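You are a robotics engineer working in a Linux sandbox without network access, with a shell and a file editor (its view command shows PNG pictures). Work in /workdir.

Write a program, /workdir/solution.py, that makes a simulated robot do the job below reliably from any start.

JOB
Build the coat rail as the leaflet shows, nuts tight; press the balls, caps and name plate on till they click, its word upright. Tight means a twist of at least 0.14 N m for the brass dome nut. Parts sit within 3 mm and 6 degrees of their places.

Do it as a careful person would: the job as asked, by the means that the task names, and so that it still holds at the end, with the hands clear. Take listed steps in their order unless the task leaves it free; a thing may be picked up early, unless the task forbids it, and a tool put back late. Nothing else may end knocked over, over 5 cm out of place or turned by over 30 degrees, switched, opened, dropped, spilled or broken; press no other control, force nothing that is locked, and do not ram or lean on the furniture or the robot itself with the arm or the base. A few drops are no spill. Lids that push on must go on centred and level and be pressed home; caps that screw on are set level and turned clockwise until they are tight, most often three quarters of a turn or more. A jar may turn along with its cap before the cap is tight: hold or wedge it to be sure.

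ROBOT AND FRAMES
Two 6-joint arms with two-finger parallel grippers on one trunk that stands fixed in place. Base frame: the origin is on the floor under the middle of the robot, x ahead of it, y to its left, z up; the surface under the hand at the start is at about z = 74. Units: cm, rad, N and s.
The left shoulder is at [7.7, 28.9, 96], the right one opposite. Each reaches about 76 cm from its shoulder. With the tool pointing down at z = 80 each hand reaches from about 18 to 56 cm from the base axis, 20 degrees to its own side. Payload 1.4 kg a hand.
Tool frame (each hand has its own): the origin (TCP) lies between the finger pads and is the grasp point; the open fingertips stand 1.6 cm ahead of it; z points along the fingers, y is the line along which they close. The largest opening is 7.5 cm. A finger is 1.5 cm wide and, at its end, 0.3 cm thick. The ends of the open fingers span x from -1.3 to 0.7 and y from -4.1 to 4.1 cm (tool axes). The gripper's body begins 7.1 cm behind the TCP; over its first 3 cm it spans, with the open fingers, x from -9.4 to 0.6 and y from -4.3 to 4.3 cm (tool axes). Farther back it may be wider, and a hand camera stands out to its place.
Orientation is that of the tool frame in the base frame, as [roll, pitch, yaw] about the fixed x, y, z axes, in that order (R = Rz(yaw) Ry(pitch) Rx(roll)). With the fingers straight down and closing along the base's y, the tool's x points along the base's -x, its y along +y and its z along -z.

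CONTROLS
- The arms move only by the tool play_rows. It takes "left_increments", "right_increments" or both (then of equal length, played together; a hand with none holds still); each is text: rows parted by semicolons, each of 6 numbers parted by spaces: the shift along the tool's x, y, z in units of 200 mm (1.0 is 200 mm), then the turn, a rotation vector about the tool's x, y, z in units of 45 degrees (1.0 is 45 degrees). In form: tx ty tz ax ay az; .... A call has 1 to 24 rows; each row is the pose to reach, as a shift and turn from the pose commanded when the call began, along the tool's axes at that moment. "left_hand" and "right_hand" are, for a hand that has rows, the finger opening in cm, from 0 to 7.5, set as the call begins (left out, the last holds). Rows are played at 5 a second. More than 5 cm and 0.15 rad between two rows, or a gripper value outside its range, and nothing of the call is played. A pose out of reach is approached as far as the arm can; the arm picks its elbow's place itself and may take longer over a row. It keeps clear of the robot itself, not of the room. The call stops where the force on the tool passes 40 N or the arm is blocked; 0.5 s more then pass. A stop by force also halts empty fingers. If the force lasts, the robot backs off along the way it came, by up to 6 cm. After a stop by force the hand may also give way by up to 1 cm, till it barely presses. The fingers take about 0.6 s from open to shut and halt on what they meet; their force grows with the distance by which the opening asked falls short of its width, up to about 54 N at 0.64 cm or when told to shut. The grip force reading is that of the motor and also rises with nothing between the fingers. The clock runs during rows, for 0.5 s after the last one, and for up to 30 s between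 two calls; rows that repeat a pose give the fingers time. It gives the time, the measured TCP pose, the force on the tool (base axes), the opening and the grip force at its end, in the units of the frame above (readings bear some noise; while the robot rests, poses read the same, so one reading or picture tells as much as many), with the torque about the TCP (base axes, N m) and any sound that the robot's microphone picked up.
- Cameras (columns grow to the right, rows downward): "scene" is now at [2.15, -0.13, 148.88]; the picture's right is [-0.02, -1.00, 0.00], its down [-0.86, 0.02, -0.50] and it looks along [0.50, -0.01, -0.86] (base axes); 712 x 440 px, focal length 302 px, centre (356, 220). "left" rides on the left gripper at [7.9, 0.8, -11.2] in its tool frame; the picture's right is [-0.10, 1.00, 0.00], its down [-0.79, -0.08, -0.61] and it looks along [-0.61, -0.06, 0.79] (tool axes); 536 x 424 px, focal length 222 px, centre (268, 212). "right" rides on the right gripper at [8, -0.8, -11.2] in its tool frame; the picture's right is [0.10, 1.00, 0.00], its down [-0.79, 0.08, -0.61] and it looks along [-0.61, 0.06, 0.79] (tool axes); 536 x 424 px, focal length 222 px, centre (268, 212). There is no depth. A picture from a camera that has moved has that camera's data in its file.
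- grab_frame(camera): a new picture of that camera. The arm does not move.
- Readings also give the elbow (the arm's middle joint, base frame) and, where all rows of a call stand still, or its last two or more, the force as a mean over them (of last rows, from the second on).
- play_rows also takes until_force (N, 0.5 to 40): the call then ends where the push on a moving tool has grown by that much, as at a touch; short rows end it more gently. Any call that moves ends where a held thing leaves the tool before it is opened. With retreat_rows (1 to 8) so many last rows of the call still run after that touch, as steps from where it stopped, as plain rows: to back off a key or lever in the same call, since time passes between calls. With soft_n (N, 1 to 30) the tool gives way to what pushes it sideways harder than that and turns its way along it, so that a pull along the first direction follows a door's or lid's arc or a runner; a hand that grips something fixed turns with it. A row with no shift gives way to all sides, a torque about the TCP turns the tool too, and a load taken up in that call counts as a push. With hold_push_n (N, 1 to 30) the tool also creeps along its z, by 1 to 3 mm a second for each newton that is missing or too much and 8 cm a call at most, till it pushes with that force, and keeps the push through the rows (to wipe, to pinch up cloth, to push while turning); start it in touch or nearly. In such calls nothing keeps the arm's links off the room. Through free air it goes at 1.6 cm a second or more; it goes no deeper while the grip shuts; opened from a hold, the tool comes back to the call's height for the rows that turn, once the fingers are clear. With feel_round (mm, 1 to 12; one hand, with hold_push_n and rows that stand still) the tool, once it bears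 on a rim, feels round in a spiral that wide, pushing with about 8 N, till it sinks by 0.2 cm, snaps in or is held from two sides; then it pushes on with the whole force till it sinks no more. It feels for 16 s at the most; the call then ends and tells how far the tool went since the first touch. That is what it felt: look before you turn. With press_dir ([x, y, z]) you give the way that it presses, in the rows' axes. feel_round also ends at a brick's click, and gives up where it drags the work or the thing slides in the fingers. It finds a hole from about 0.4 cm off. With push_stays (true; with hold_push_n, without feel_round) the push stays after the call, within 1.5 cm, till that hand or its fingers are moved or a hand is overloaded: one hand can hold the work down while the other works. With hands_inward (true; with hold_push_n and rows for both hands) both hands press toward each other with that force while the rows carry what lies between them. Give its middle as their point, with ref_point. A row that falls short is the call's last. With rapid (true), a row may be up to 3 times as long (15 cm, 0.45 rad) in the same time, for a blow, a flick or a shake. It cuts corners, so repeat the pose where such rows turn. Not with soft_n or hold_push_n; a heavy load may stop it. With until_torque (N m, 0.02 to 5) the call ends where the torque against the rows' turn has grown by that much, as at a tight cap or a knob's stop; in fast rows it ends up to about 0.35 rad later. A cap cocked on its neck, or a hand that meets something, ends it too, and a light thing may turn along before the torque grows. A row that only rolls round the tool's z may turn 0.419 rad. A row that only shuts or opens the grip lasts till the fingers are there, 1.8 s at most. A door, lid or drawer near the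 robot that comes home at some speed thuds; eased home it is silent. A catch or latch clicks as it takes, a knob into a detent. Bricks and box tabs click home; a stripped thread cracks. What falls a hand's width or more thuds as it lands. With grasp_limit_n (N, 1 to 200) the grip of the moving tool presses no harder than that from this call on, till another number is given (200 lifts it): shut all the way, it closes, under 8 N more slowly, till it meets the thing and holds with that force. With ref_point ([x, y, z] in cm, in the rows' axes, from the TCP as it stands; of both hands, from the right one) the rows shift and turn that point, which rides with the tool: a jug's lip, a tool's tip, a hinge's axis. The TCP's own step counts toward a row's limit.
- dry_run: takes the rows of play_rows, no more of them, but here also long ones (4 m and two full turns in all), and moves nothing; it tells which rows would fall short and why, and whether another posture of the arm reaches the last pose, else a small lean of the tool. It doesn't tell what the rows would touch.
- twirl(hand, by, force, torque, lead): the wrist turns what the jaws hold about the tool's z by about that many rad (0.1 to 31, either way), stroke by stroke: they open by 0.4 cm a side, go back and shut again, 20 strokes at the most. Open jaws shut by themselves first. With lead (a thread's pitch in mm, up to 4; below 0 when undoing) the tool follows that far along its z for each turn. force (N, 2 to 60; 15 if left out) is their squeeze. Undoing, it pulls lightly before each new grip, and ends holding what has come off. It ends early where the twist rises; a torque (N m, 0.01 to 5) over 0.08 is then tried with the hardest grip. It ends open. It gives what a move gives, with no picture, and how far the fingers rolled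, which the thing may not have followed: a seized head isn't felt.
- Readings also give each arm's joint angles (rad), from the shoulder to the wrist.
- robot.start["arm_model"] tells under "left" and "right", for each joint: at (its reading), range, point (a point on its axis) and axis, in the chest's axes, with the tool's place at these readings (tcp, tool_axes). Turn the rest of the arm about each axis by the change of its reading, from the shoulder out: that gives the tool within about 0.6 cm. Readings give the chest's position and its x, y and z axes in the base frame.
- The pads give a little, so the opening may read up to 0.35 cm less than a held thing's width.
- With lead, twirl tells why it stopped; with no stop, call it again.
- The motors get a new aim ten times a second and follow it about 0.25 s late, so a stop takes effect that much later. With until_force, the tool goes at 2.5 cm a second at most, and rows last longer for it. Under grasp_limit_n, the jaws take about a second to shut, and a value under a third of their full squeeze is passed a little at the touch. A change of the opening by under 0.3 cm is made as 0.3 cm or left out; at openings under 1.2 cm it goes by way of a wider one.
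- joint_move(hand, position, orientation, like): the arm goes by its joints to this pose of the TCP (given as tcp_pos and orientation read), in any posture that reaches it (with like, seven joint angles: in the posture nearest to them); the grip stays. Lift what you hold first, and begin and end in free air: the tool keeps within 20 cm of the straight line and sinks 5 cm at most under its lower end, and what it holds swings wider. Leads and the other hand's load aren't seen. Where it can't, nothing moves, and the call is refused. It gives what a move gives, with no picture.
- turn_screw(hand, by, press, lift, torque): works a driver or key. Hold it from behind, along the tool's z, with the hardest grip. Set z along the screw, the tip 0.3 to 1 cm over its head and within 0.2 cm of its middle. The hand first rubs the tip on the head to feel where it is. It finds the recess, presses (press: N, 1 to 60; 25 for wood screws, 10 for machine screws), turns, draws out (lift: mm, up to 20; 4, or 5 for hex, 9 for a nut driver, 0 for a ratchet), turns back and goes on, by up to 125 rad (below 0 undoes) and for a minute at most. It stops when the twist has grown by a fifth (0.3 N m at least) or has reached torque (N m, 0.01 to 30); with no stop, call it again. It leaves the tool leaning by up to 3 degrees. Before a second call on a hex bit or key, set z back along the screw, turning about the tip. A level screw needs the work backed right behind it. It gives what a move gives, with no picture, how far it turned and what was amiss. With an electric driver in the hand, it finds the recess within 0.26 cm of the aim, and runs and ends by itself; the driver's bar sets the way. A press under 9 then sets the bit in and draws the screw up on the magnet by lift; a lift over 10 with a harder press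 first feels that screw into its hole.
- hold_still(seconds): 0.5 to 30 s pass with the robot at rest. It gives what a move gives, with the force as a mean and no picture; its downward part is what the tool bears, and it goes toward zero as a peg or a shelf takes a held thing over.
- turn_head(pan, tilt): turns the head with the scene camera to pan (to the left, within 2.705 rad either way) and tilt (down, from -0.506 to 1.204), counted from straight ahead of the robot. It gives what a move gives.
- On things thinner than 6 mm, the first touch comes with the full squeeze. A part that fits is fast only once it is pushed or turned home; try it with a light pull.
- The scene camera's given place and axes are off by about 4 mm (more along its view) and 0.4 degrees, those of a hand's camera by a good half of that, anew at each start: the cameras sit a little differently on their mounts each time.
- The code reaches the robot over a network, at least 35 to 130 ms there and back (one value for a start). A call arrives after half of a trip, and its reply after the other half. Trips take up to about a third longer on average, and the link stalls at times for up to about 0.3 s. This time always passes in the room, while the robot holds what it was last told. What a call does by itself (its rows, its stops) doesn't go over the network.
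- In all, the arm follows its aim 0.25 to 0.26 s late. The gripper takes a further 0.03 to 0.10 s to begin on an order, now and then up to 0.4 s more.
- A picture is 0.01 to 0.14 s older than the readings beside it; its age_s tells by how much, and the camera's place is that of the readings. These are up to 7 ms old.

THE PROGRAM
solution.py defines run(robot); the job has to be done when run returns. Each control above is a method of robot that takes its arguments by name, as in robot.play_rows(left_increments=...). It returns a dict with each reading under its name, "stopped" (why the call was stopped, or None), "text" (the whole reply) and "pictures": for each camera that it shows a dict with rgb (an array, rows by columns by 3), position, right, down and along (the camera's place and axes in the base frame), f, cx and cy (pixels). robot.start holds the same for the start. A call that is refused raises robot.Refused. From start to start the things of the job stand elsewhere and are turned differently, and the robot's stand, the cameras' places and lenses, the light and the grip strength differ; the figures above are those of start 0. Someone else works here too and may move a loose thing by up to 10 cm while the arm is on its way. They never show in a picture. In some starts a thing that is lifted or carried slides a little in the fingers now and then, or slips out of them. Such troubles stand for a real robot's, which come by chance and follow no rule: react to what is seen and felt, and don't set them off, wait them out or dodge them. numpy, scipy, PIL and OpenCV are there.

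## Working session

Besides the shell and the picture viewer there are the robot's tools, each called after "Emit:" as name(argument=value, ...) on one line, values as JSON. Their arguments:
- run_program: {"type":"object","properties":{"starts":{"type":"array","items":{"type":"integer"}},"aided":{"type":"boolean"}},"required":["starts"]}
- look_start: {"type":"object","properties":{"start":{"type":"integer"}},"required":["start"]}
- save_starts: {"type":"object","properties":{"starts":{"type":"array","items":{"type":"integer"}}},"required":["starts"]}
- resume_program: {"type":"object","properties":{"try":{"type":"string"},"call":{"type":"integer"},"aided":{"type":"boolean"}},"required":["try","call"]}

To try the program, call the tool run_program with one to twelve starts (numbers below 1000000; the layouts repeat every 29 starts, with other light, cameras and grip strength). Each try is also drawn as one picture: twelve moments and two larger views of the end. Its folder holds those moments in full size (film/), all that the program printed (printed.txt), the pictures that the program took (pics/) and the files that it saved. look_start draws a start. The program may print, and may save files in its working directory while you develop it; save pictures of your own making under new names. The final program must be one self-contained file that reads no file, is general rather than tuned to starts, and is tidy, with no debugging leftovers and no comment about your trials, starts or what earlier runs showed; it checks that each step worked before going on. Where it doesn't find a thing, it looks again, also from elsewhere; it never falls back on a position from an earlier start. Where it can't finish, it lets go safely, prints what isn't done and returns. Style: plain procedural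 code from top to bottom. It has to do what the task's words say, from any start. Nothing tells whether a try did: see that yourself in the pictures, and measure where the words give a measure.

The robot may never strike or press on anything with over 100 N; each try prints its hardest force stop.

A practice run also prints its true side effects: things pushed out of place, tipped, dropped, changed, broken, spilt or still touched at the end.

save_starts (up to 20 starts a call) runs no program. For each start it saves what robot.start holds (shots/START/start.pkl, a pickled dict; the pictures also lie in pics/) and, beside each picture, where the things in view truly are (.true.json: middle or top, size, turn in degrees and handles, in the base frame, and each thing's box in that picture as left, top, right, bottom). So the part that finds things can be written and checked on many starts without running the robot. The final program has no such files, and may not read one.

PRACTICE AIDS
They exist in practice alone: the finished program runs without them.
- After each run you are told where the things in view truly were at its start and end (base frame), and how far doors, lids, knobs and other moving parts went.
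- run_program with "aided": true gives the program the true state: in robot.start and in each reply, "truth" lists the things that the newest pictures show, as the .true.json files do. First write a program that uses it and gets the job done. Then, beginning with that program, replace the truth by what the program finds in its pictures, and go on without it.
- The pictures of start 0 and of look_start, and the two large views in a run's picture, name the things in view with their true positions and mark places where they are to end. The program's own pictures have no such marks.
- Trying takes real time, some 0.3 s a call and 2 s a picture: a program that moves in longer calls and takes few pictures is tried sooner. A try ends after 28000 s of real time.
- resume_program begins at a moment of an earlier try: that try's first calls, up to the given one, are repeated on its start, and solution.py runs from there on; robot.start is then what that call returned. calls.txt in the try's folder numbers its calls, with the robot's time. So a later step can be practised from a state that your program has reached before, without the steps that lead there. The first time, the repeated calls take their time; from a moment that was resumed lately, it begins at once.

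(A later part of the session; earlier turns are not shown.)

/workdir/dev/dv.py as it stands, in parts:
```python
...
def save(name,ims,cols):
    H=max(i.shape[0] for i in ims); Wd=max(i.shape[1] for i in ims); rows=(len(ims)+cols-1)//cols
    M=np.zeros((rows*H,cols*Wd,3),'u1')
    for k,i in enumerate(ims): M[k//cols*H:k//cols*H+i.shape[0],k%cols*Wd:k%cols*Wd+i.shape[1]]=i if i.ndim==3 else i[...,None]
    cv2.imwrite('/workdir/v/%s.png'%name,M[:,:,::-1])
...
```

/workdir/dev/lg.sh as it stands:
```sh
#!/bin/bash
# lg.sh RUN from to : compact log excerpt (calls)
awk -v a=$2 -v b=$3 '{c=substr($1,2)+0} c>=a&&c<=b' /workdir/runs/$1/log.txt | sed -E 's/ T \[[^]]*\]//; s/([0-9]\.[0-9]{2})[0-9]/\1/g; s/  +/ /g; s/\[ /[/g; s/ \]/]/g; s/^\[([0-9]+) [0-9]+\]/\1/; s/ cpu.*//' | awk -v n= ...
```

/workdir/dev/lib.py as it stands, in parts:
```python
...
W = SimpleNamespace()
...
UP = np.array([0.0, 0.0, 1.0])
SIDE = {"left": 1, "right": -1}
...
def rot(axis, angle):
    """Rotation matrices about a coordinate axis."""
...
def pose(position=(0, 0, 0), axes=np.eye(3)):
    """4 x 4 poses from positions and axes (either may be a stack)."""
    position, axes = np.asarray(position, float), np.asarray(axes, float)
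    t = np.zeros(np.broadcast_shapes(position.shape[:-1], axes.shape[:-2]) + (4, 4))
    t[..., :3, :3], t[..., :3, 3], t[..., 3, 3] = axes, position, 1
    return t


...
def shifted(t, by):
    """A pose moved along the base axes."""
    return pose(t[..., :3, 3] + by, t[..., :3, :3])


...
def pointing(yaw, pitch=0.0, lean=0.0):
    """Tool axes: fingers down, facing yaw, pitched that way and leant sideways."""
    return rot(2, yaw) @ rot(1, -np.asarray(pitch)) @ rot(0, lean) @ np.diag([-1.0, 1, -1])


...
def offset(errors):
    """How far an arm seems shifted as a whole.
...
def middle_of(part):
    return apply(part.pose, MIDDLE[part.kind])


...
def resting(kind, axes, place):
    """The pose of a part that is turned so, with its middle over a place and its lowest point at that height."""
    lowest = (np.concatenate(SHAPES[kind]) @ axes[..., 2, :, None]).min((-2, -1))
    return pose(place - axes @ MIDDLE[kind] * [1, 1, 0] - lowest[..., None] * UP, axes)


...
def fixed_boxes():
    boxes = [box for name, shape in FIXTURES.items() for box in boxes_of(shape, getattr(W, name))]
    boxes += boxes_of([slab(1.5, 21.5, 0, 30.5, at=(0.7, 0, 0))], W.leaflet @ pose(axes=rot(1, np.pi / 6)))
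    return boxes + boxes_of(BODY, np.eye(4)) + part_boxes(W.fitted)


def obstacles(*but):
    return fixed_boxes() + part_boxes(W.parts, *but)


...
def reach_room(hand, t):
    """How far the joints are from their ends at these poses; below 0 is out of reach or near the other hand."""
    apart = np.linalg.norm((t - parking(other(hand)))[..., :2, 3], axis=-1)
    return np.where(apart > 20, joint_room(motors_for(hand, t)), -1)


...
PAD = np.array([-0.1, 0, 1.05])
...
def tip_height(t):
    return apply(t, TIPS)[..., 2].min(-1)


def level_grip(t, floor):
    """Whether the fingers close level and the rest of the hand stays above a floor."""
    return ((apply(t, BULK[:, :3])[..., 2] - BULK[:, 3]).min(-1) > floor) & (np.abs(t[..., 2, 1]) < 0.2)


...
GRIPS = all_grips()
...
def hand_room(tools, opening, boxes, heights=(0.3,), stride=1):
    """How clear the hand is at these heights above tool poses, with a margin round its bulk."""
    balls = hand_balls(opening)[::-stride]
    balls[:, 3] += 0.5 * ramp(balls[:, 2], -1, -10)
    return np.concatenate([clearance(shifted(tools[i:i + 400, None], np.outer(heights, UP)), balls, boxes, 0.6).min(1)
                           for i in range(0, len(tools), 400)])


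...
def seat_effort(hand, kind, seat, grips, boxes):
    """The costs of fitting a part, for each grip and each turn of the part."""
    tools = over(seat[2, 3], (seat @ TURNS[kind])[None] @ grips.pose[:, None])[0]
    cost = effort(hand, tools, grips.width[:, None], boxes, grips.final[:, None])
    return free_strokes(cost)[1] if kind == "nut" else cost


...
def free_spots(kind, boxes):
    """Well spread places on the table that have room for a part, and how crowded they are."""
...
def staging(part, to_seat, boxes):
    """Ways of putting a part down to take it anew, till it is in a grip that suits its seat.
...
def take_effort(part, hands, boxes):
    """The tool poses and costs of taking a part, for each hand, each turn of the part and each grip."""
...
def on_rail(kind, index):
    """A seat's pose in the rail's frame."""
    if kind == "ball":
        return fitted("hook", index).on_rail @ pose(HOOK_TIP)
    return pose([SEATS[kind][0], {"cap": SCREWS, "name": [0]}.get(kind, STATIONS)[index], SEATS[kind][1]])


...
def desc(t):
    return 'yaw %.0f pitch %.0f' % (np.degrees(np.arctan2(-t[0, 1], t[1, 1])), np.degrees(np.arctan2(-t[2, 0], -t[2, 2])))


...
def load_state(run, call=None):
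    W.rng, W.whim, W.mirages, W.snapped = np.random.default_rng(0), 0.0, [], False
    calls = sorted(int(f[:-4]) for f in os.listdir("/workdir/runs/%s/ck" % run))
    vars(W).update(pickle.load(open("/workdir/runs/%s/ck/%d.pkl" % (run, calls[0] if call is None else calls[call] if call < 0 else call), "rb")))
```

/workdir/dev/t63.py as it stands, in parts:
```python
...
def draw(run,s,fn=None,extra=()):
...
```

Emit:
run_program(starts=[9,10,49,15,16,17,18,19,22,23,28,8], aided=true)

```text
start 9: the program ran to its end; ended at 3596 s after 2215 calls; force stops 0; side effects: none; picture: runs/037_start9/film.png
truly, at the start (base frame, cm): red back plate middle [48.0, 10.5, 75.7], turned -90.0 degrees; swan neck hook middle [57.6, 38.1, 77.3], turned -90.0 degrees; yellow back plate middle [48.0, 24.5, 75.7], turned -90.0 degrees; swan neck hook middle [79.7, 41.4, 77.3], turned 12.0 degrees; green back plate middle [48.0, 3.5, 75.7], turned -90.0 degrees; swan neck hook middle [73.5, 42.2, 77.3], turned 16.0 degrees; blue back plate middle [48.0, 17.5, 75.7], turned -90.0 degrees; swan neck hook middle [62.2, 49.4, 77.3], turned 71.0 degrees; brass dome nut middle [41.8, -15.6, 74.9], turned -138.0 degrees; white ball middle [43.5, -6.9, 75.0], turned -169.0 degrees; brass dome nut middle [66.2, -28.8, 75.7], turned -125.0 degrees; white ball middle [47.3, -3.8, 75.0], turned 89.0 degrees; brass dome nut middle [75.1, -31.7, 74.9], turned 73.0 degrees; white ball middle [52.8, -10.3, 75.0], turned -160.0 degrees; brass dome nut middle [40.7, 0.5, 74.9], turned -44.0 degrees; white ball middle [51.0, -26.1, 75.9], turned -138.0 degrees
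truly, at the end (base frame, cm): red back plate middle [64.7, 24.5, 76.8], turned -90.0 degrees; swan neck hook middle [63.1, 24.5, 80.3], turned -89.0 degrees; yellow back plate middle [64.7, 16.5, 76.8], turned -90.0 degrees; swan neck hook middle [63.2, 3.5, 80.3], turned -89.0 degrees; green back plate middle [64.7, 3.5, 76.8], turned -90.0 degrees; swan neck hook middle [63.2, 16.5, 80.3], turned -90.0 degrees; blue back plate middle [64.7, -4.5, 76.8], turned -90.0 degrees; swan neck hook middle [62.2, 49.4, 77.3], turned 71.0 degrees; white ball middle [61.5, 3.5, 84.0], turned -138.0 degrees; brass dome nut middle [65.9, 3.5, 78.3], turned -47.0 degrees; white ball middle [61.5, 24.4, 84.0], turned 139.0 degrees; brass dome nut middle [75.1, -31.7, 74.9], turned 73.0 degrees; white ball middle [61.6, 16.5, 84.0], turned -89.0 degrees; brass dome nut middle [65.9, 24.5, 78.3], turned 18.0 degrees; white ball middle [51.0, -26.1, 75.9], turned -138.0 degrees; copper cover cap middle [64.0, -9.2, 77.2], turned -108.0 degrees
Gave up on hook 4: a hook cannot be gripped
Gave up on name 1: a name cannot be gripped
Not done: hook 4, nut 4, ball 4, name 1

start 10: the program ran to its end; ended at 3285 s after 2132 calls; force stops 0; side effects: none; picture: runs/037_start10/film.png
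truly, at the start (base frame, cm): red back plate middle [42.7, 15.9, 75.7], turned -91.0 degrees; swan neck hook middle [80.1, 47.1, 77.3], turned -48.0 degrees; yellow back plate middle [42.9, 29.9, 75.7], turned -91.0 degrees; swan neck hook middle [38.8, 45.2, 77.3], turned 123.0 degrees; green back plate middle [42.6, 8.9, 75.7], turned -91.0 degrees; swan neck hook middle [55.1, 56.6, 77.3], turned 38.0 degrees; blue back plate middle [42.8, 22.9, 75.7], turned -91.0 degrees; swan neck hook middle [42.1, 53.9, 77.3], turned 105.0 degrees; brass dome nut middle [53.6, -21.9, 75.7], turned -54.0 degrees; white ball middle [40.2, 2.6, 75.1], turned 165.0 degrees; brass dome nut middle [70.2, -22.1, 74.9], turned -1.0 degrees; white ball middle [61.2, -30.0, 75.9], turned 12.0 degrees; brass dome nut middle [45.1, -10.3, 74.9], turned -163.0 degrees; white ball middle [47.7, 4.9, 75.2], turned -146.0 degrees; brass dome nut middle [42.4, -33.2, 74.9], turned 87.0 degrees; white ball middle [44.9, 8.8, 76.9], turned -45.0 degrees
truly, at the end (base frame, cm): red back plate middle [59.6, 29.5, 76.8], turned -90.0 degrees; swan neck hook middle [58.1, 29.5, 80.3], turned -90.0 degrees; yellow back plate middle [59.7, 21.5, 76.8], turned -90.0 degrees; swan neck hook middle [58.1, 21.5, 80.3], turned -90.0 degrees; green back plate middle [59.7, 8.5, 76.8], turned -90.0 degrees; swan neck hook middle [58.1, 8.5, 80.3], turned -88.0 degrees; blue back plate middle [59.7, 0.5, 76.8], turned -90.0 degrees; swan neck hook middle [58.2, 0.5, 80.3], turned -90.0 degrees; brass dome nut middle [60.9, 21.5, 78.3], turned -58.0 degrees; white ball middle [56.5, 21.5, 84.0], turned -5.0 degrees; brass dome nut middle [60.9, 8.5, 78.3], turned 77.0 degrees; white ball middle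 [56.5, 8.4, 84.0], turned 122.0 degrees; brass dome nut middle [60.9, 29.5, 78.3], turned -98.0 degrees; white ball middle [56.5, 29.5, 84.0], turned 47.0 degrees; brass dome nut middle [60.9, 0.5, 78.3], turned 155.0 degrees; white ball middle [56.6, 0.5, 84.0], turned -45.0 degrees
The coat rail is built.

start 49: the program ran to its end; ended at 4050 s after 2602 calls; force stops 0; side effects: none; picture: runs/037_start49/film.png
truly, at the start (base frame, cm): red back plate middle [48.1, 15.3, 75.7], turned -80.0 degrees; swan neck hook middle [68.4, 43.3, 77.3], turned -66.0 degrees; yellow back plate middle [45.7, 29.1, 75.7], turned -80.0 degrees; swan neck hook middle [52.8, 47.3, 77.3], turned -81.0 degrees; green back plate middle [49.4, 8.4, 75.7], turned -80.0 degrees; swan neck hook middle [52.5, 40.8, 77.3], turned -89.0 degrees; blue back plate middle [46.9, 22.2, 75.7], turned -80.0 degrees; swan neck hook middle [45.2, 51.8, 77.3], turned -8.0 degrees; brass dome nut middle [47.7, -2.6, 74.9], turned 154.0 degrees; white ball middle [69.9, -34.2, 75.0], turned 80.0 degrees; brass dome nut middle [46.8, -31.2, 74.9], turned -100.0 degrees; white ball middle [57.3, -10.8, 75.0], turned 53.0 degrees; brass dome nut middle [43.2, -8.0, 74.9], turned 133.0 degrees; white ball middle [75.2, -15.7, 75.0], turned 144.0 degrees; brass dome nut middle [51.2, -33.8, 74.9], turned 0.0 degrees; white ball middle [51.2, -30.0, 75.0], turned -165.0 degrees
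truly, at the end (base frame, cm): red back plate middle [64.7, 29.5, 76.8], turned -90.0 degrees; swan neck hook middle [63.1, 29.5, 80.3], turned -88.0 degrees; yellow back plate middle [64.6, 21.5, 76.8], turned -90.0 degrees; swan neck hook middle [63.2, 8.5, 80.3], turned -89.0 degrees; green back plate middle [64.7, 8.6, 76.8], turned -90.0 degrees; swan neck hook middle [63.1, 21.5, 80.3], turned -92.0 degrees; blue back plate middle [64.7, 0.5, 76.8], turned -90.0 degrees; swan neck hook middle [63.2, 0.5, 80.3], turned -91.0 degrees; brass dome nut middle [65.9, 29.5, 78.3], turned -85.0 degrees; white ball middle [61.5, 21.6, 84.0], turned 89.0 degrees; brass dome nut middle [65.9, 8.5, 78.3], turned 14.0 degrees; white ball middle [61.5, 29.4, 84.0], turned -2.0 degrees; brass dome nut middle [65.9, 21.5, 78.3], turned -98.0 degrees; white ball middle [61.6, 0.6, 84.0], turned -116.0 degrees; brass dome nut middle [65.9, 0.5, 78.3], turned -34.0 degrees; white ball middle [61.5, 8.5, 84.0], turned -176.0 degrees
The coat rail is built.

start 15: the program ran to its end; ended at 2393 s after 1548 calls; force stops 0; side effects: none; picture: runs/037_start15/film.png
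truly, at the start (base frame, cm): red back plate middle [25.3, 24.3, 75.7], turned -90.0 degrees; swan neck hook middle [57.1, 48.9, 77.3], turned 93.0 degrees; yellow back plate middle [25.2, 38.3, 75.7], turned -90.0 degrees; swan neck hook middle [28.9, 49.9, 77.3], turned 70.0 degrees; green back plate middle [25.3, 17.3, 75.7], turned -90.0 degrees; swan neck hook middle [39.4, 53.1, 77.3], turned 72.0 degrees; blue back plate middle [25.3, 31.3, 75.7], turned -90.0 degrees; swan neck hook middle [63.4, 53.8, 77.3], turned 98.0 degrees; brass dome nut middle [53.7, 11.3, 74.9], turned -41.0 degrees; white ball middle [31.4, 0.9, 75.0], turned 6.0 degrees; brass dome nut middle [57.3, -17.4, 74.9], turned 138.0 degrees; white ball middle [39.6, -27.0, 75.0], turned -119.0 degrees; brass dome nut middle [38.1, -19.2, 75.7], turned 26.0 degrees; white ball middle [57.0, -1.6, 75.0], turned 63.0 degrees; brass dome nut middle [25.3, 22.8, 76.7], turned 148.0 degrees; white ball middle [39.3, -5.5, 75.1], turned -176.0 degrees
truly, at the end (base frame, cm): red back plate middle [44.5, 34.5, 76.8], turned -90.0 degrees; swan neck hook middle [43.1, 34.5, 80.3], turned -91.0 degrees; yellow back plate middle [44.5, 26.5, 76.8], turned -90.0 degrees; swan neck hook middle [43.1, 13.5, 80.3], turned -90.0 degrees; green back plate middle [44.6, 13.6, 76.8], turned -90.0 degrees; swan neck hook middle [43.1, 26.5, 80.3], turned -90.0 degrees; blue back plate middle [44.5, 5.6, 76.8], turned -90.0 degrees; swan neck hook middle [43.1, 5.6, 80.3], turned -90.0 degrees; brass dome nut middle [45.8, 34.5, 78.3], turned -114.0 degrees; white ball middle [41.5, 34.6, 84.0], turned 86.0 degrees; brass dome nut middle [45.8, 26.5, 78.3], turned -29.0 degrees; white ball middle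 [41.5, 5.6, 84.0], turned -40.0 degrees; brass dome nut middle [45.8, 13.5, 78.3], turned 109.0 degrees; white ball middle [41.4, 13.5, 84.0], turned 132.0 degrees; brass dome nut middle [45.8, 5.5, 78.3], turned 78.0 degrees; white ball middle [41.4, 26.5, 84.0], turned 27.0 degrees
solution.py:183: RuntimeWarning: invalid value encountered in arcsin
  return q + (2 * np.arcsin(np.sqrt(share)) - bend)[..., None] * [0, -0.49, 1, -0.51, 0, 0]
The coat rail is built.

start 16: the program ran to its end; ended at 2706 s after 1873 calls; force stops 0; side effects: none; picture: runs/037_start16/film.png
truly, at the start (base frame, cm): red back plate middle [31.2, 21.0, 75.7], turned -101.0 degrees; swan neck hook middle [42.7, 58.6, 77.3], turned 155.0 degrees; yellow back plate middle [33.9, 34.8, 75.7], turned -101.0 degrees; swan neck hook middle [59.2, 57.1, 77.3], turned 110.0 degrees; green back plate middle [29.9, 14.2, 75.7], turned -101.0 degrees; swan neck hook middle [33.9, 67.2, 77.3], turned 132.0 degrees; blue back plate middle [32.5, 27.9, 75.7], turned -101.0 degrees; swan neck hook middle [29.6, 55.4, 77.3], turned -162.0 degrees; brass dome nut middle [30.5, 15.3, 76.7], turned -10.0 degrees; white ball middle [57.9, 5.2, 75.0], turned 55.0 degrees; brass dome nut middle [27.3, -2.4, 74.9], turned -175.0 degrees; white ball middle [50.1, -1.9, 75.0], turned 115.0 degrees; brass dome nut middle [61.4, -12.8, 74.9], turned 98.0 degrees; white ball middle [33.3, 3.5, 75.0], turned -112.0 degrees; brass dome nut middle [36.2, -19.1, 75.7], turned 73.0 degrees; white ball middle [34.7, -23.6, 75.0], turned -114.0 degrees
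truly, at the end (base frame, cm): red back plate middle [49.6, 39.5, 76.8], turned -90.0 degrees; swan neck hook middle [48.2, 31.5, 80.3], turned -91.0 degrees; yellow back plate middle [49.7, 31.5, 76.8], turned -90.0 degrees; swan neck hook middle [48.2, 39.6, 80.3], turned -90.0 degrees; green back plate middle [49.6, 18.5, 76.8], turned -90.0 degrees; swan neck hook middle [48.1, 10.5, 80.3], turned -90.0 degrees; blue back plate middle [49.6, 10.5, 76.8], turned -91.0 degrees; swan neck hook middle [48.1, 18.5, 80.3], turned -88.0 degrees; brass dome nut middle [50.8, 39.5, 78.3], turned -26.0 degrees; white ball middle [46.5, 10.5, 84.0], turned 54.0 degrees; brass dome nut middle [50.8, 31.5, 78.3], turned -82.0 degrees; white ball middle [46.5, 31.6, 84.0], turned -156.0 degrees; brass dome nut middle [50.8, 18.5, 78.3], turned -33.0 degrees; white ball middle [46.5, 18.4, 84.0], turned -46.0 degrees; white ball middle [46.5, 39.6, 84.0], turned -34.0 degrees; copper cover cap middle [49.0, 5.8, 77.2], turned 60.0 degrees
The coat rail is built.

start 17: the program ran to its end; ended at 2451 s after 1487 calls; force stops 0; side effects: none; picture: runs/037_start17/film.png
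truly, at the start (base frame, cm): red back plate middle [34.6, 12.3, 75.7], turned -93.0 degrees; yellow back plate middle [35.3, 26.3, 75.7], turned -93.0 degrees; swan neck hook middle [32.2, 41.3, 77.3], turned -13.0 degrees; green back plate middle [34.2, 5.4, 75.7], turned -93.0 degrees; swan neck hook middle [39.7, 42.6, 77.3], turned 176.0 degrees; blue back plate middle [34.9, 19.3, 75.7], turned -93.0 degrees; swan neck hook middle [44.6, 51.1, 77.3], turned 99.0 degrees; brass dome nut middle [31.2, -7.3, 74.9], turned 155.0 degrees; white ball middle [26.5, -10.3, 75.0], turned -19.0 degrees; brass dome nut middle [43.6, -18.8, 75.7], turned -31.0 degrees; white ball middle [31.3, -17.0, 75.0], turned -155.0 degrees; brass dome nut middle [52.9, -9.7, 74.9], turned -11.0 degrees; white ball middle [43.2, -10.2, 75.0], turned 110.0 degrees; brass dome nut middle [24.5, 2.7, 74.9], turned -35.0 degrees; white ball middle [36.4, 2.5, 76.6], turned -75.0 degrees; copper cover cap middle [51.0, -25.1, 76.3], turned -86.0 degrees
truly, at the end (base frame, cm): red back plate middle [49.7, 29.5, 76.8], turned -90.0 degrees; swan neck hook middle [48.2, 0.5, 80.3], turned -90.0 degrees; yellow back plate middle [49.6, 21.5, 76.8], turned -90.0 degrees; swan neck hook middle [48.2, 21.5, 80.3], turned -89.0 degrees; green back plate middle [49.7, 8.5, 76.8], turned -90.0 degrees; swan neck hook middle [48.2, 29.5, 80.3], turned -89.0 degrees; blue back plate middle [49.7, 0.5, 76.8], turned -90.0 degrees; swan neck hook middle [48.1, 8.5, 80.3], turned -91.0 degrees; brass dome nut middle [50.8, 21.5, 78.3], turned -155.0 degrees; white ball middle [46.5, 8.5, 84.0], turned 44.0 degrees; brass dome nut middle [50.8, 8.5, 78.3], turned 57.0 degrees; white ball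 middle [46.5, 0.5, 84.0], turned -55.0 degrees; white ball middle [46.6, 21.5, 84.0], turned 169.0 degrees; brass dome nut middle [50.8, 29.5, 78.3], turned 102.0 degrees; white ball middle [46.6, 29.4, 84.0], turned -87.0 degrees; copper cover cap middle [49.0, -4.2, 77.2], turned -166.0 degrees
solution.py:183: RuntimeWarning: invalid value encountered in arcsin
  return q + (2 * np.arcsin(np.sqrt(share)) - bend)[..., None] * [0, -0.49, 1, -0.51, 0, 0]
The coat rail is built.

start 18: the program ran to its end; ended at 2187 s after 1393 calls; force stops 0; side effects: none; picture: runs/037_start18/film.png
truly, at the start (base frame, cm): red back plate middle [29.2, 23.8, 75.7], turned -89.0 degrees; swan neck hook middle [53.8, 56.5, 77.3], turned 103.0 degrees; yellow back plate middle [29.0, 37.7, 75.7], turned -89.0 degrees; swan neck hook middle [29.1, 46.9, 77.3], turned -99.0 degrees; green back plate middle [29.2, 16.8, 75.7], turned -89.0 degrees; blue back plate middle [29.1, 30.7, 75.7], turned -89.0 degrees; brass dome nut middle [57.4, 2.5, 74.9], turned 169.0 degrees; white ball middle [50.9, -17.7, 75.9], turned 109.0 degrees; brass dome nut middle [36.9, -4.4, 75.7], turned -164.0 degrees; white ball middle [40.7, -24.1, 75.0], turned -74.0 degrees; brass dome nut middle [46.6, -23.3, 74.9], turned -24.0 degrees; white ball middle [40.4, -14.7, 75.9], turned -126.0 degrees; brass dome nut middle [21.4, 12.7, 75.1], turned 129.0 degrees; white ball middle [48.4, 0.4, 75.0], turned -91.0 degrees; copper cover cap middle [44.3, -16.1, 76.3], turned -90.0 degrees; copper cover cap middle [49.9, -4.9, 76.3], turned -90.0 degrees
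truly, at the end (base frame, cm): red back plate middle [44.7, 39.5, 76.8], turned -90.0 degrees; swan neck hook middle [43.1, 31.6, 80.3], turned -91.0 degrees; yellow back plate middle [44.7, 31.5, 76.8], turned -90.0 degrees; swan neck hook middle [43.2, 39.5, 80.3], turned -90.0 degrees; green back plate middle [44.6, 18.6, 76.8], turned -90.0 degrees; swan neck hook middle [43.2, 10.5, 80.3], turned -89.0 degrees; blue back plate middle [44.7, 10.5, 76.8], turned -90.0 degrees; swan neck hook middle [43.1, 18.6, 80.3], turned -90.0 degrees; brass dome nut middle [45.8, 31.5, 78.3], turned -92.0 degrees; white ball middle [41.5, 18.6, 84.0], turned 120.0 degrees; brass dome nut middle [45.8, 18.5, 78.3], turned -93.0 degrees; white ball middle [41.6, 10.5, 84.0], turned 35.0 degrees; brass dome nut middle [45.8, 10.5, 78.3], turned 75.0 degrees; white ball middle [41.5, 31.6, 84.0], turned -125.0 degrees; brass dome nut middle [45.8, 39.5, 78.3], turned 19.0 degrees; white ball middle [41.6, 39.5, 84.0], turned 10.0 degrees
The coat rail is built.

start 19: the program ran to its end; ended at 2265 s after 1421 calls; force stops 0; side effects: none; picture: runs/037_start19/film.png
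truly, at the start (base frame, cm): red back plate middle [33.3, 18.2, 75.7], turned -81.0 degrees; yellow back plate middle [31.0, 32.0, 75.7], turned -81.0 degrees; swan neck hook middle [42.1, 49.1, 77.3], turned 101.0 degrees; green back plate middle [34.4, 11.3, 75.7], turned -81.0 degrees; swan neck hook middle [67.7, 40.0, 77.3], turned 6.0 degrees; blue back plate middle [32.1, 25.1, 75.7], turned -81.0 degrees; swan neck hook middle [29.9, 45.8, 77.3], turned 98.0 degrees; brass dome nut middle [27.5, -15.1, 74.9], turned -46.0 degrees; white ball middle [26.1, 0.3, 75.0], turned 150.0 degrees; brass dome nut middle [39.1, 15.0, 75.1], turned -161.0 degrees; white ball middle [58.5, -24.3, 75.9], turned 116.0 degrees; brass dome nut middle [54.2, -26.1, 75.7], turned -25.0 degrees; white ball middle [35.4, -3.3, 75.0], turned 76.0 degrees; brass dome nut middle [61.6, 3.4, 74.9], turned -91.0 degrees; white ball middle [37.4, 4.9, 75.0], turned -43.0 degrees; copper cover cap middle [50.0, -29.0, 76.3], turned -92.0 degrees
truly, at the end (base frame, cm): red back plate middle [49.6, 29.5, 76.8], turned -91.0 degrees; swan neck hook middle [48.1, 0.5, 80.3], turned -90.0 degrees; yellow back plate middle [49.7, 21.4, 76.8], turned -90.0 degrees; swan neck hook middle [48.1, 21.4, 80.3], turned -90.0 degrees; green back plate middle [49.6, 8.5, 76.8], turned -90.0 degrees; swan neck hook middle [48.2, 29.5, 80.3], turned -91.0 degrees; blue back plate middle [49.6, 0.4, 76.8], turned -90.0 degrees; swan neck hook middle [48.1, 8.4, 80.3], turned -88.0 degrees; brass dome nut middle [50.8, 8.5, 78.3], turned 152.0 degrees; white ball middle [46.5, 8.4, 84.0], turned -130.0 degrees; brass dome nut middle [50.8, 29.5, 78.3], turned -37.0 degrees; white ball middle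 [46.5, 0.5, 84.0], turned 76.0 degrees; brass dome nut middle [50.8, 21.5, 78.3], turned 84.0 degrees; white ball middle [46.5, 21.4, 84.0], turned -144.0 degrees; brass dome nut middle [50.8, 0.5, 78.3], turned -100.0 degrees; white ball middle [46.5, 29.5, 84.0], turned 7.0 degrees
The coat rail is built.

start 22: the program ran to its end; ended at 2449 s after 1561 calls; force stops 0; side effects: none; picture: runs/037_start22/film.png
truly, at the start (base frame, cm): red back plate middle [30.3, 15.9, 75.7], turned -86.0 degrees; swan neck hook middle [58.1, 37.5, 77.3], turned -115.0 degrees; yellow back plate middle [29.4, 29.8, 75.7], turned -86.0 degrees; swan neck hook middle [43.3, 45.4, 77.3], turned -47.0 degrees; green back plate middle [30.8, 8.9, 75.7], turned -86.0 degrees; swan neck hook middle [30.6, 40.0, 77.3], turned -135.0 degrees; blue back plate middle [29.9, 22.9, 75.7], turned -86.0 degrees; swan neck hook middle [56.0, 50.8, 77.3], turned -73.0 degrees; brass dome nut middle [31.3, -31.0, 74.9], turned -105.0 degrees; white ball middle [70.7, -27.6, 75.0], turned 134.0 degrees; brass dome nut middle [41.7, -14.8, 74.9], turned -29.0 degrees; white ball middle [36.7, -6.3, 75.0], turned 41.0 degrees; brass dome nut middle [46.9, -29.3, 76.1], turned -139.0 degrees; white ball middle [48.0, -15.2, 75.0], turned 81.0 degrees; brass dome nut middle [63.1, -16.5, 74.9], turned 98.0 degrees; white ball middle [57.8, -11.8, 75.0], turned 47.0 degrees
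truly, at the end (base frame, cm): red back plate middle [49.5, 24.5, 76.8], turned -90.0 degrees; swan neck hook middle [48.1, 24.5, 80.3], turned -90.0 degrees; yellow back plate middle [49.5, 16.6, 76.8], turned -90.0 degrees; swan neck hook middle [48.1, 16.5, 80.3], turned -90.0 degrees; green back plate middle [49.6, 3.5, 76.8], turned -90.0 degrees; swan neck hook middle [48.2, 3.5, 80.3], turned -90.0 degrees; blue back plate middle [49.6, -4.5, 76.8], turned -92.0 degrees; swan neck hook middle [48.2, -4.5, 80.3], turned -91.0 degrees; brass dome nut middle [50.8, -4.5, 78.3], turned -90.0 degrees; white ball middle [46.5, -4.5, 84.0], turned -6.0 degrees; brass dome nut middle [50.8, 24.5, 78.3], turned 113.0 degrees; white ball middle [46.5, 24.5, 84.0], turned 121.0 degrees; brass dome nut middle [50.8, 3.5, 78.3], turned -23.0 degrees; white ball middle [46.5, 3.5, 84.0], turned 51.0 degrees; brass dome nut middle [50.8, 16.5, 78.3], turned -137.0 degrees; white ball middle [46.5, 16.5, 84.0], turned -52.0 degrees
The coat rail is built.

start 23: the program ran to its end; ended at 2465 s after 1511 calls; force stops 0; side effects: none; picture: runs/037_start23/film.png
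truly, at the start (base frame, cm): red back plate middle [32.8, 24.6, 75.7], turned -88.0 degrees; swan neck hook middle [46.5, 55.4, 77.3], turned -159.0 degrees; yellow back plate middle [32.3, 38.6, 75.7], turned -88.0 degrees; swan neck hook middle [56.6, 61.6, 77.3], turned 72.0 degrees; green back plate middle [33.1, 17.6, 75.7], turned -88.0 degrees; swan neck hook middle [32.5, 50.8, 77.3], turned -142.0 degrees; blue back plate middle [32.6, 31.6, 75.7], turned -88.0 degrees; swan neck hook middle [59.2, 42.0, 77.3], turned -30.0 degrees; brass dome nut middle [34.1, -2.8, 74.8], turned 9.0 degrees; white ball middle [27.0, -14.1, 75.0], turned -62.0 degrees; brass dome nut middle [35.6, 13.8, 76.3], turned -176.0 degrees; white ball middle [37.4, 1.9, 75.0], turned -121.0 degrees; brass dome nut middle [46.6, -10.6, 75.7], turned 26.0 degrees; white ball middle [61.0, 0.7, 75.0], turned -107.0 degrees; brass dome nut middle [49.2, -23.5, 74.9], turned -134.0 degrees; white ball middle [63.2, -4.5, 75.0], turned 41.0 degrees
truly, at the end (base frame, cm): red back plate middle [49.6, 39.5, 76.8], turned -90.0 degrees; swan neck hook middle [48.2, 39.6, 80.3], turned -90.0 degrees; yellow back plate middle [49.7, 31.5, 76.8], turned -90.0 degrees; swan neck hook middle [48.1, 18.5, 80.3], turned -90.0 degrees; green back plate middle [49.7, 18.5, 76.8], turned -90.0 degrees; swan neck hook middle [48.1, 31.5, 80.3], turned -90.0 degrees; blue back plate middle [49.7, 10.5, 76.8], turned -90.0 degrees; swan neck hook middle [48.2, 10.5, 80.3], turned -91.0 degrees; brass dome nut middle [50.8, 39.5, 78.3], turned 116.0 degrees; white ball middle [46.5, 10.5, 84.0], turned -2.0 degrees; brass dome nut middle [50.8, 31.5, 78.3], turned 71.0 degrees; white ball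 middle [46.5, 39.6, 84.0], turned -161.0 degrees; brass dome nut middle [50.8, 18.5, 78.3], turned -143.0 degrees; white ball middle [46.5, 31.5, 84.0], turned -137.0 degrees; white ball middle [46.5, 18.5, 84.0], turned 129.0 degrees; copper cover cap middle [49.0, 5.8, 77.2], turned -88.0 degrees
The coat rail is built.

start 28: the program ran to its end; ended at 2490 s after 1537 calls; force stops 0; side effects: none; picture: runs/037_start28/film.png
truly, at the start (base frame, cm): red back plate middle [24.9, 5.7, 75.7], turned -89.0 degrees; swan neck hook middle [52.8, 55.3, 77.3], turned 7.0 degrees; yellow back plate middle [24.8, 19.7, 75.7], turned -89.0 degrees; swan neck hook middle [25.0, 32.3, 77.3], turned -119.0 degrees; green back plate middle [25.0, -1.3, 75.7], turned -89.0 degrees; swan neck hook middle [34.9, 42.3, 77.3], turned 27.0 degrees; blue back plate middle [24.9, 12.7, 75.7], turned -89.0 degrees; swan neck hook middle [42.3, 52.6, 77.3], turned 134.0 degrees; brass dome nut middle [35.1, 10.5, 74.9], turned -67.0 degrees; white ball middle [30.5, -15.5, 75.0], turned -16.0 degrees; brass dome nut middle [38.0, -17.7, 75.7], turned -128.0 degrees; white ball middle [54.5, -20.7, 75.0], turned 58.0 degrees; brass dome nut middle [54.5, -14.6, 74.9], turned 24.0 degrees; white ball middle [24.2, -12.4, 75.1], turned -5.0 degrees; brass dome nut middle [59.7, -18.0, 74.9], turned -101.0 degrees; white ball middle [35.0, -37.8, 75.0], turned 52.0 degrees
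truly, at the end (base frame, cm): red back plate middle [44.7, 24.5, 76.8], turned -90.0 degrees; swan neck hook middle [43.1, -4.5, 80.3], turned -89.0 degrees; yellow back plate middle [44.6, 16.6, 76.8], turned -90.0 degrees; swan neck hook middle [43.2, 16.6, 80.3], turned -90.0 degrees; green back plate middle [44.6, 3.5, 76.8], turned -90.0 degrees; swan neck hook middle [43.2, 24.5, 80.3], turned -90.0 degrees; blue back plate middle [44.7, -4.5, 76.8], turned -90.0 degrees; swan neck hook middle [43.1, 3.5, 80.3], turned -91.0 degrees; brass dome nut middle [45.8, 24.5, 78.3], turned 1.0 degrees; white ball middle [41.6, 16.6, 84.0], turned 94.0 degrees; brass dome nut middle [45.8, 3.5, 78.3], turned 63.0 degrees; white ball middle [41.5, 3.5, 84.0], turned -154.0 degrees; brass dome nut middle [45.8, 16.5, 78.3], turned 146.0 degrees; white ball middle [41.5, -4.6, 84.0], turned 95.0 degrees; white ball middle [41.6, 24.5, 84.0], turned 49.0 degrees; copper cover cap middle [44.0, -9.2, 77.2], turned -30.0 degrees
solution.py:183: RuntimeWarning: invalid value encountered in arcsin
  return q + (2 * np.arcsin(np.sqrt(share)) - bend)[..., None] * [0, -0.49, 1, -0.51, 0, 0]
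The coat rail is built.

start 8: the program ran to its end; ended at 2462 s after 1561 calls; force stops 0; side effects: none; picture: runs/037_start8/film.png
truly, at the start (base frame, cm): red back plate middle [32.0, 28.9, 75.7], turned -92.0 degrees; swan neck hook middle [31.3, 56.5, 77.3], turned -29.0 degrees; yellow back plate middle [32.6, 42.9, 75.7], turned -92.0 degrees; swan neck hook middle [40.6, 65.4, 77.3], turned -124.0 degrees; green back plate middle [31.7, 21.9, 75.7], turned -92.0 degrees; blue back plate middle [32.3, 35.9, 75.7], turned -92.0 degrees; swan neck hook middle [55.5, 61.1, 77.3], turned 60.0 degrees; brass dome nut middle [51.7, -4.7, 75.7], turned -30.0 degrees; white ball middle [40.5, -19.6, 75.0], turned 28.0 degrees; brass dome nut middle [47.8, -18.2, 74.9], turned -9.0 degrees; white ball middle [61.7, -2.4, 75.0], turned 162.0 degrees; brass dome nut middle [64.7, 7.9, 74.8], turned -59.0 degrees; white ball middle [25.9, 3.9, 75.0], turned -101.0 degrees; brass dome nut middle [27.6, -2.0, 74.9], turned -78.0 degrees; white ball middle [39.5, 22.3, 75.0], turned 73.0 degrees; copper cover cap middle [47.8, -11.8, 76.3], turned -88.0 degrees
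truly, at the end (base frame, cm): red back plate middle [49.6, 44.6, 76.8], turned -90.0 degrees; swan neck hook middle [48.1, 36.6, 80.3], turned -91.0 degrees; yellow back plate middle [49.6, 36.5, 76.8], turned -90.0 degrees; swan neck hook middle [48.1, 23.6, 80.3], turned -90.0 degrees; green back plate middle [49.6, 23.5, 76.8], turned -90.0 degrees; swan neck hook middle [48.1, 15.5, 80.3], turned -89.0 degrees; blue back plate middle [49.7, 15.5, 76.8], turned -90.0 degrees; swan neck hook middle [48.1, 44.5, 80.3], turned -90.0 degrees; brass dome nut middle [50.8, 36.5, 78.3], turned -162.0 degrees; white ball middle [46.5, 15.5, 84.0], turned 99.0 degrees; brass dome nut middle [50.8, 15.5, 78.3], turned -169.0 degrees; white ball middle [46.5, 23.6, 84.0], turned 154.0 degrees; brass dome nut middle [50.8, 44.5, 78.3], turned 63.0 degrees; white ball middle [46.5, 36.6, 84.0], turned -41.0 degrees; brass dome nut middle [50.8, 23.5, 78.3], turned -61.0 degrees; white ball middle [46.5, 44.5, 84.0], turned 63.0 degrees
The coat rail is built.
```

```bash
cd /workdir/dev
cat tr.sh; ./tr.sh 037 | cut -c1-420
```

```text
#!/bin/bash
# tr.sh RUNPREFIX : troubles per start
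for d in /workdir/runs/$1_start*; do echo "== $(basename $d) $(grep END $d/log.txt | sed 's/END//') hovers $(grep -c 'CHECKPOINT hover' $d/log.txt) snaps $(grep -c 'heard: snap' $d/log.txt)"
grep -E "TROUBLE|MIRAGE|GAVE UP|CHECK FAILED|ASIDE|Traceback|heard: [^s]|left the tool" $d/log.txt | sed -E 's/^\[([0-9]+) [0-9]+\]/\1/; s/ +>> play_rows.*left the tool.*/ LEFT/; s/ +>> .*(heard: [a-z ]*).*/ \1/; s/TROUBLE //; s/  +/ /g' | cut -c1-70 | tr '\n' ';'; echo; done
== 037_start10 [2132 3285]  cpu 155 real 6469 hovers 20 snaps 7
187 ASIDE ball [44.9 8.801 76.984];
== 037_start15 [1548 2393]  cpu 166 real 4364 hovers 19 snaps 7
82 in gather a ball has moved;115 ASIDE nut [25.308 22.745 76.428];
== 037_start16 [1873 2706]  cpu 182 real 5184 hovers 23 snaps 7
175 ASIDE nut [30.53 15.291 76.79 ];188 a nut is not where it was seen;744 a hook does not go on;1115 a nut has come off;1415 a ball has moved;1602 MIRAGE a ball is not where it was seen;1608 MIRAGE a ball is not where it was seen;1614 MIRAGE a ball is not where it was seen;1621 MIRAGE a ball is not where it was seen;
== 037_start17 [1487 2451]  cpu 162 real 4495 hovers 20 snaps 7
661 LEFT;662 the nut has slipped;678 a nut is not where it was seen;702 a nut is not where it was seen;
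== 037_start18 [1393 2187]  cpu 152 real 4041 hovers 19 snaps 7
1096 a ball does not snap in;1323 the name is not held fit for its seat;
== 037_start19 [1421 2265]  cpu 161 real 4295 hovers 19 snaps 7
699 LEFT;699 the arm was stopped on its way;
== 037_start22 [1561 2449]  cpu 182 real 4497 hovers 19 snaps 7

== 037_start23 [1511 2465]  cpu 189 real 4575 hovers 19 snaps 7
165 LEFT;165 the arm was stopped on its way;445 LEFT;445 the arm was stopped on its way;570 LEFT;571 the hook has slipped;
== 037_start28 [1537 2490]  cpu 158 real 4532 hovers 19 snaps 7
1025 a ball has moved;
== 037_start49 [2602 4050]  cpu 312 real 7949 hovers 21 snaps 7
147 in gather a name cannot be gripped;1439 LEFT;1439 the arm was stopped on its way;1494 a nut is stuck on the rail;1948 a ball does not snap in;1977 LEFT;1977 the arm was stopped on its way;2299 a ball does not snap in;
== 037_start8 [1561 2462]  cpu 190 real 4463 hovers 20 snaps 7
198 LEFT;201 the plate has slipped;499 LEFT;499 the arm was stopped on its way;1279 a ball does not snap in;
== 037_start9 [2215 3596]  cpu 288 real 6867 hovers 15 snaps 5
455 there is no room to put a hook down;457 LEFT;462 in recover the hook has slipped;578 a hook cannot be gripped;594 a hook cannot be gripped;610 a hook cannot be gripped;626 a hook cannot be gripped;642 a hook cannot be gripped;659 a hook cannot be gripped;676 a hook cannot be gripped;692 a hook cannot be gripped;1870 a ball does not snap in;2091 a name cannot be gripped;2108 a name cannot be gripped;2127 a name is
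```

```bash
cd /workdir/dev; ./lg.sh 037_start9 435 470 | grep -v "lower" | cut -c1-170 | head -30; echo ...; ./lg.sh 037_start9 565 596 | cut -c1-170; echo ...;  ./lg.sh 037_start9 2075 2215 | grep -v "truth\|check\|rail" | cut -c1-170 | head -24
```

```text
437 rail [0.05 0.05 -0.01] 0.00 [0.47 0.57 0.5] [-1.23 -2.45 3.03]
437 check hook 1 [0.01 -0.00 -0.04] [0.00 0.00 -0.00] [0.47 0.53 0.41]
437 truth [63.2, 16.5, 80.3] err [0.09 0.05 -0.3] yaw -90.00 tilt 0
437 CHECKPOINT done hook 1 call 437
448 examine left hook [79.61 41.59 77.] -> [79.75 41.50 76.94] tilt 0 yaw 102 [0.61 0.59 0.51]
448 truth [79.7, 41.4, 77.3] err [0.06 0.11 -0.36] yaw 12.00 tilt 0
448 plan left staged 5.71 2.70 yaw 12 pitch 70 [1.2]
450 over [0.00 -0.16 0.01] 0.55
452 down [-0.00 -0.02 -0.01] [-2. -1. 0.6]
453 shut 1.12 1.20
455 held [0.35 -0.10 0.05] [-0.00 -0.12 -0.01] [0.40] 1.12
455 TROUBLE there is no room to put a hook down
456 put [48.1 41.99 75.07] tilt 95 0.00 0.07 0.00
457 >> play_rows {} ['stopped in row 20 (left hand): the held thing left the tool; the commanded pose is now the measured one']
462 landed [-0.14 -0.01 -0.41] [0.4 0.4 0.7]
462 TROUBLE in recover the hook has slipped
468 rail [0.15 0.13 -0.03] -0.00 [0.68 0.64 0.64] [0.21 -0.47 0.07]
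468 check hook 2 [-0.04 -0.28 0.39] [0.00 -0.00 -0.07] [0.03 0.03 0.04]
468 truth [63.2, 16.5, 80.3] err [0.13 -12.98 0.11] yaw -90.00 tilt 0
...
569 rail [0.12 0.06 -0.07] -0.00 [0.51 0.47 0.61] [4.23 -2.96 -1.70]
569 check hook 2 [-0.01 0.00 -0.02] [-0.00 0.00 -0.] [0.61 0.57 0.53]
569 truth [63.2, 3.5, 80.3] err [0.15 0.08 -0.32] yaw -90.00 tilt 0
569 CHECKPOINT done hook 2 call 569
578 examine left hook [62.01 49.47 77.] -> [62.14 49.38 76.98] tilt 0 yaw 161 [0.56 0.51 0.48]
578 truth [62.2, 49.4, 77.3] err [-0.06 -0.02 -0.31] yaw 71.00 tilt 0
578 TROUBLE a hook cannot be gripped
586 rail [-0.03 0.10 -0.06] -0.00 [0.67 0.51 0.53] [0.54 -1.05 0.05]
586 check hook 3 [0.16 -0.03 0.23] [0.08 -0.07 -0.07] [0.03 0.06 0.07]
586 truth [63.2, 3.5, 80.3] err [-0.04 -7.95 -0.24] yaw -90.00 tilt 0
594 examine left hook [62.01 49.47 77.] -> [62.19 49.30 76.96] tilt 0 yaw 161 [0.53 0.57 0.53]
594 truth [62.2, 49.4, 77.3] err [-0. -0.09 -0.34] yaw 71.00 tilt 0
594 TROUBLE a hook cannot be gripped
...
2083 CHECKPOINT done cap 1 call 2083
2091 examine right name [46.15 -13.78 74.5] -> [45.94 -13.59 74.45] tilt 0 yaw 96 [0.94 0.95 0.95]
2091 TROUBLE a name cannot be gripped
2108 examine right name [46.15 -13.78 74.5] -> [45.84 -13.59 74.56] tilt 0 yaw 96 [0.95 0.54 0.94]
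2108 TROUBLE a name cannot be gripped
2127 examine left name [64.81 9.79 77.34] -> [62.77 10.37 76.45] tilt 1 yaw -0 [0.30 0.29 0.29]
2127 TROUBLE a name is not where it was seen
2144 examine left name [64.85 9.86 77.35] -> [64.77 10.57 77.02] tilt 0 yaw 180 [0.23 0.08 0.26]
2144 TROUBLE a name is not where it was seen
2160 examine right name [46.16 -13.78 74.5] -> [45.94 -13.6 74.50] tilt 0 yaw 96 [0.81 0.92 0.95]
2160 TROUBLE a name cannot be gripped
2178 examine right name [46.16 -13.78 74.5] -> [45.93 -13.56 74.44] tilt 0 yaw 96 [0.95 0.95 0.95]
2178 TROUBLE a name cannot be gripped
2195 examine right name [46.15 -13.78 74.5] -> [45.89 -13.61 74.54] tilt 0 yaw 96 [0.95 0.58 0.93]
2195 TROUBLE a name cannot be gripped
2213 examine right name [46.16 -13.78 74.5] -> [46.02 -13.61 74.35] tilt 0 yaw 96 [0.95 0.94 0.95]
2213 TROUBLE a name cannot be gripped
2214 CHECKPOINT done name 0 call 2214
2215 END
```

```bash
cd /workdir/dev; export OMP_NUM_THREADS=1 OPENBLAS_NUM_THREADS=1; cat > t74.py <<'EOF'
from t47 import *
def pit(g): return np.round(np.degrees(np.arctan2(-g[...,2,0],-g[...,2,2]))).astype(int)
for call,kind,k,c,yaw in ((569,'hook',3,(62.14,49.38),161),(2083,'name',0,(45.94,-13.6),96)):
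    load_state('037_start9',call); W.held=None; W.whim=0
    p=SimpleNamespace(kind=kind,colour=None,pose=resting(kind,rot(2,np.radians(yaw)),np.array([*c,74.])))
    W.parts=[q for q in W.parts if np.linalg.norm(middle_of(q)-middle_of(p))>2 and q.kind!=kind]+[p]
    seat=W.rail@on_rail(kind,k); G=GRIPS[kind]; B=obstacles(p)
    ts=np.array([seat_effort(h,kind,seat,G,B).min(1) for h in SIDE])
    print(kind,'seat',seat[:3,3],[offset(W.errors[h]).round(2) for h in SIDE])
    for h,g in zip(*np.nonzero(np.isfinite(ts))): print('  ',h,g,G.width[g],desc(G.pose[g]),ts[h,g].round(2),reach_room(list(SIDE)[h],seat@G.pose[g]).round(3))
    for g in np.flatnonzero(G.final):
        if 35<abs(pit(G.pose[g]))<65 and G.pose[g][0,2]>0:
            t=seat@G.pose[g]; print('    cand',g,G.width[g],desc(t),[(reach_room(h,t).round(2),reach_room(h,shifted(t,2.5*UP)).round(2)) for h in SIDE],hand_room(t[None],G.width[g]+.7,B,(.3,1.2,2.4)).round(2), 'on table',hand_room((pose([40,0,74])@G.pose[g])[None],G.width[g]+1.6,B[:1],stride=3).round(2),level_grip(pose([40,0,74])@G.pose[g],74))
    places,onward,to_put=staging(p,ts,B)
    print(' to_put finite',np.isfinite(to_put).sum(1),'onward',np.isfinite(onward).sum(),'take',np.isfinite(take_effort(p,SIDE,B)[1]).sum((1,2)))
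EOF
python t74.py
```

```text
hook seat [65.837 -4.499 77.062] [array([ 0.17, -0.22, -0.17]), array([ 0.54,  0.33, -0.18])]
   1 14 1.8 yaw -0 pitch 40 0.32 0.328
   1 16 1.8 yaw -0 pitch 50 0.0 0.681
    cand 14 1.8 yaw 0 pitch 40 [(np.float64(-0.28), np.float64(-0.28)), (np.float64(0.33), np.float64(0.29))] [0.3] on table [0.31] True
    cand 16 1.8 yaw 0 pitch 50 [(np.float64(-0.01), np.float64(-0.07)), (np.float64(0.68), np.float64(0.67))] [0.3] on table [0.31] True
 to_put finite [  0 232] onward 48 take [44  0]
name seat [64.025  9.999 76.664] [array([ 0.17, -0.22, -0.17]), array([ 0.54,  0.33, -0.18])]
    cand 42 5.54 yaw 0 pitch 40 [(np.float64(0.55), np.float64(0.52)), (np.float64(-0.28), np.float64(-0.28))] [-0.96] on table [0.54] True
    cand 44 5.54 yaw 0 pitch 50 [(np.float64(0.84), np.float64(0.83)), (np.float64(-0.28), np.float64(-0.28))] [-0.77] on table [0.54] True
    cand 86 2.6 yaw 90 pitch 40 [(np.float64(-0.28), np.float64(-0.3)), (np.float64(-0.28), np.float64(-0.28))] [-1.34] on table [0.54] True
    cand 88 2.6 yaw 90 pitch 50 [(np.float64(-0.38), np.float64(-0.42)), (np.float64(-0.28), np.float64(-0.28))] [-2.75] on table [0.54] True
 to_put finite [0 0] onward 0 take [ 5 20]
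```

```bash
cd /workdir/dev; export OMP_NUM_THREADS=1 OPENBLAS_NUM_THREADS=1; cat > t75.py <<'EOF'
from t63 import *
load_state('037_start9',2083); W.held=None
seat=W.rail@on_rail('name',0); B=fixed_boxes()
for x in (-0.5,0,0.5):
    row=[]
    for pitch in (20,25,30,35,40,45,50,55):
        t=seat@pose([x,0,.5],pointing(0,np.radians(pitch)))@pose(-PAD); t=shifted(t,np.maximum(seat[2,3]+.2-tip_height(t),0)*UP)
        row.append('%d: %.2f/%.2f r%.2f'%(pitch,hand_room(t[None],6.24,B,(.3,1.2,2.4))[0],hand_room(t[None],6.24,B,(.3,))[0],reach_room('left',t)))
    print(x,' | '.join(row))
load_state('037_start9',569); W.held=None; W.whim=0
im=draw(None,9); sp,cr=free_spots('hook',obstacles())
for p in sp: cv2.circle(im,(int((100-p[1])*5),int((110-p[0])*5)),4,(255,0,255),-1)
save('a',[im[80:420]],1)
EOF
python t75.py
```

```text
-0.5 20: -1.06/-1.06 r-0.28 | 25: -1.09/-1.09 r-0.28 | 30: -1.09/-1.09 r0.09 | 35: -0.95/-0.95 r0.39 | 40: -0.78/-0.78 r0.59 | 45: -0.77/-0.77 r0.75 | 50: -0.60/-0.60 r0.87 | 55: -0.32/-0.32 r0.87
0 20: -0.89/-0.89 r-0.28 | 25: -1.07/-1.07 r-0.28 | 30: -1.10/-1.10 r-0.03 | 35: -1.08/-1.08 r0.34 | 40: -0.96/-0.90 r0.55 | 45: -0.80/-0.80 r0.71 | 50: -0.77/-0.77 r0.84 | 55: -0.60/-0.60 r0.87
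0.5 20: -0.63/-0.63 r-0.28 | 25: -0.91/-0.91 r-0.28 | 30: -1.07/-1.07 r-0.28 | 35: -1.08/-1.08 r0.27 | 40: -1.08/-1.02 r0.50 | 45: -0.98/-0.81 r0.67 | 50: -0.81/-0.81 r0.81 | 55: -0.77/-0.77 r0.88
```

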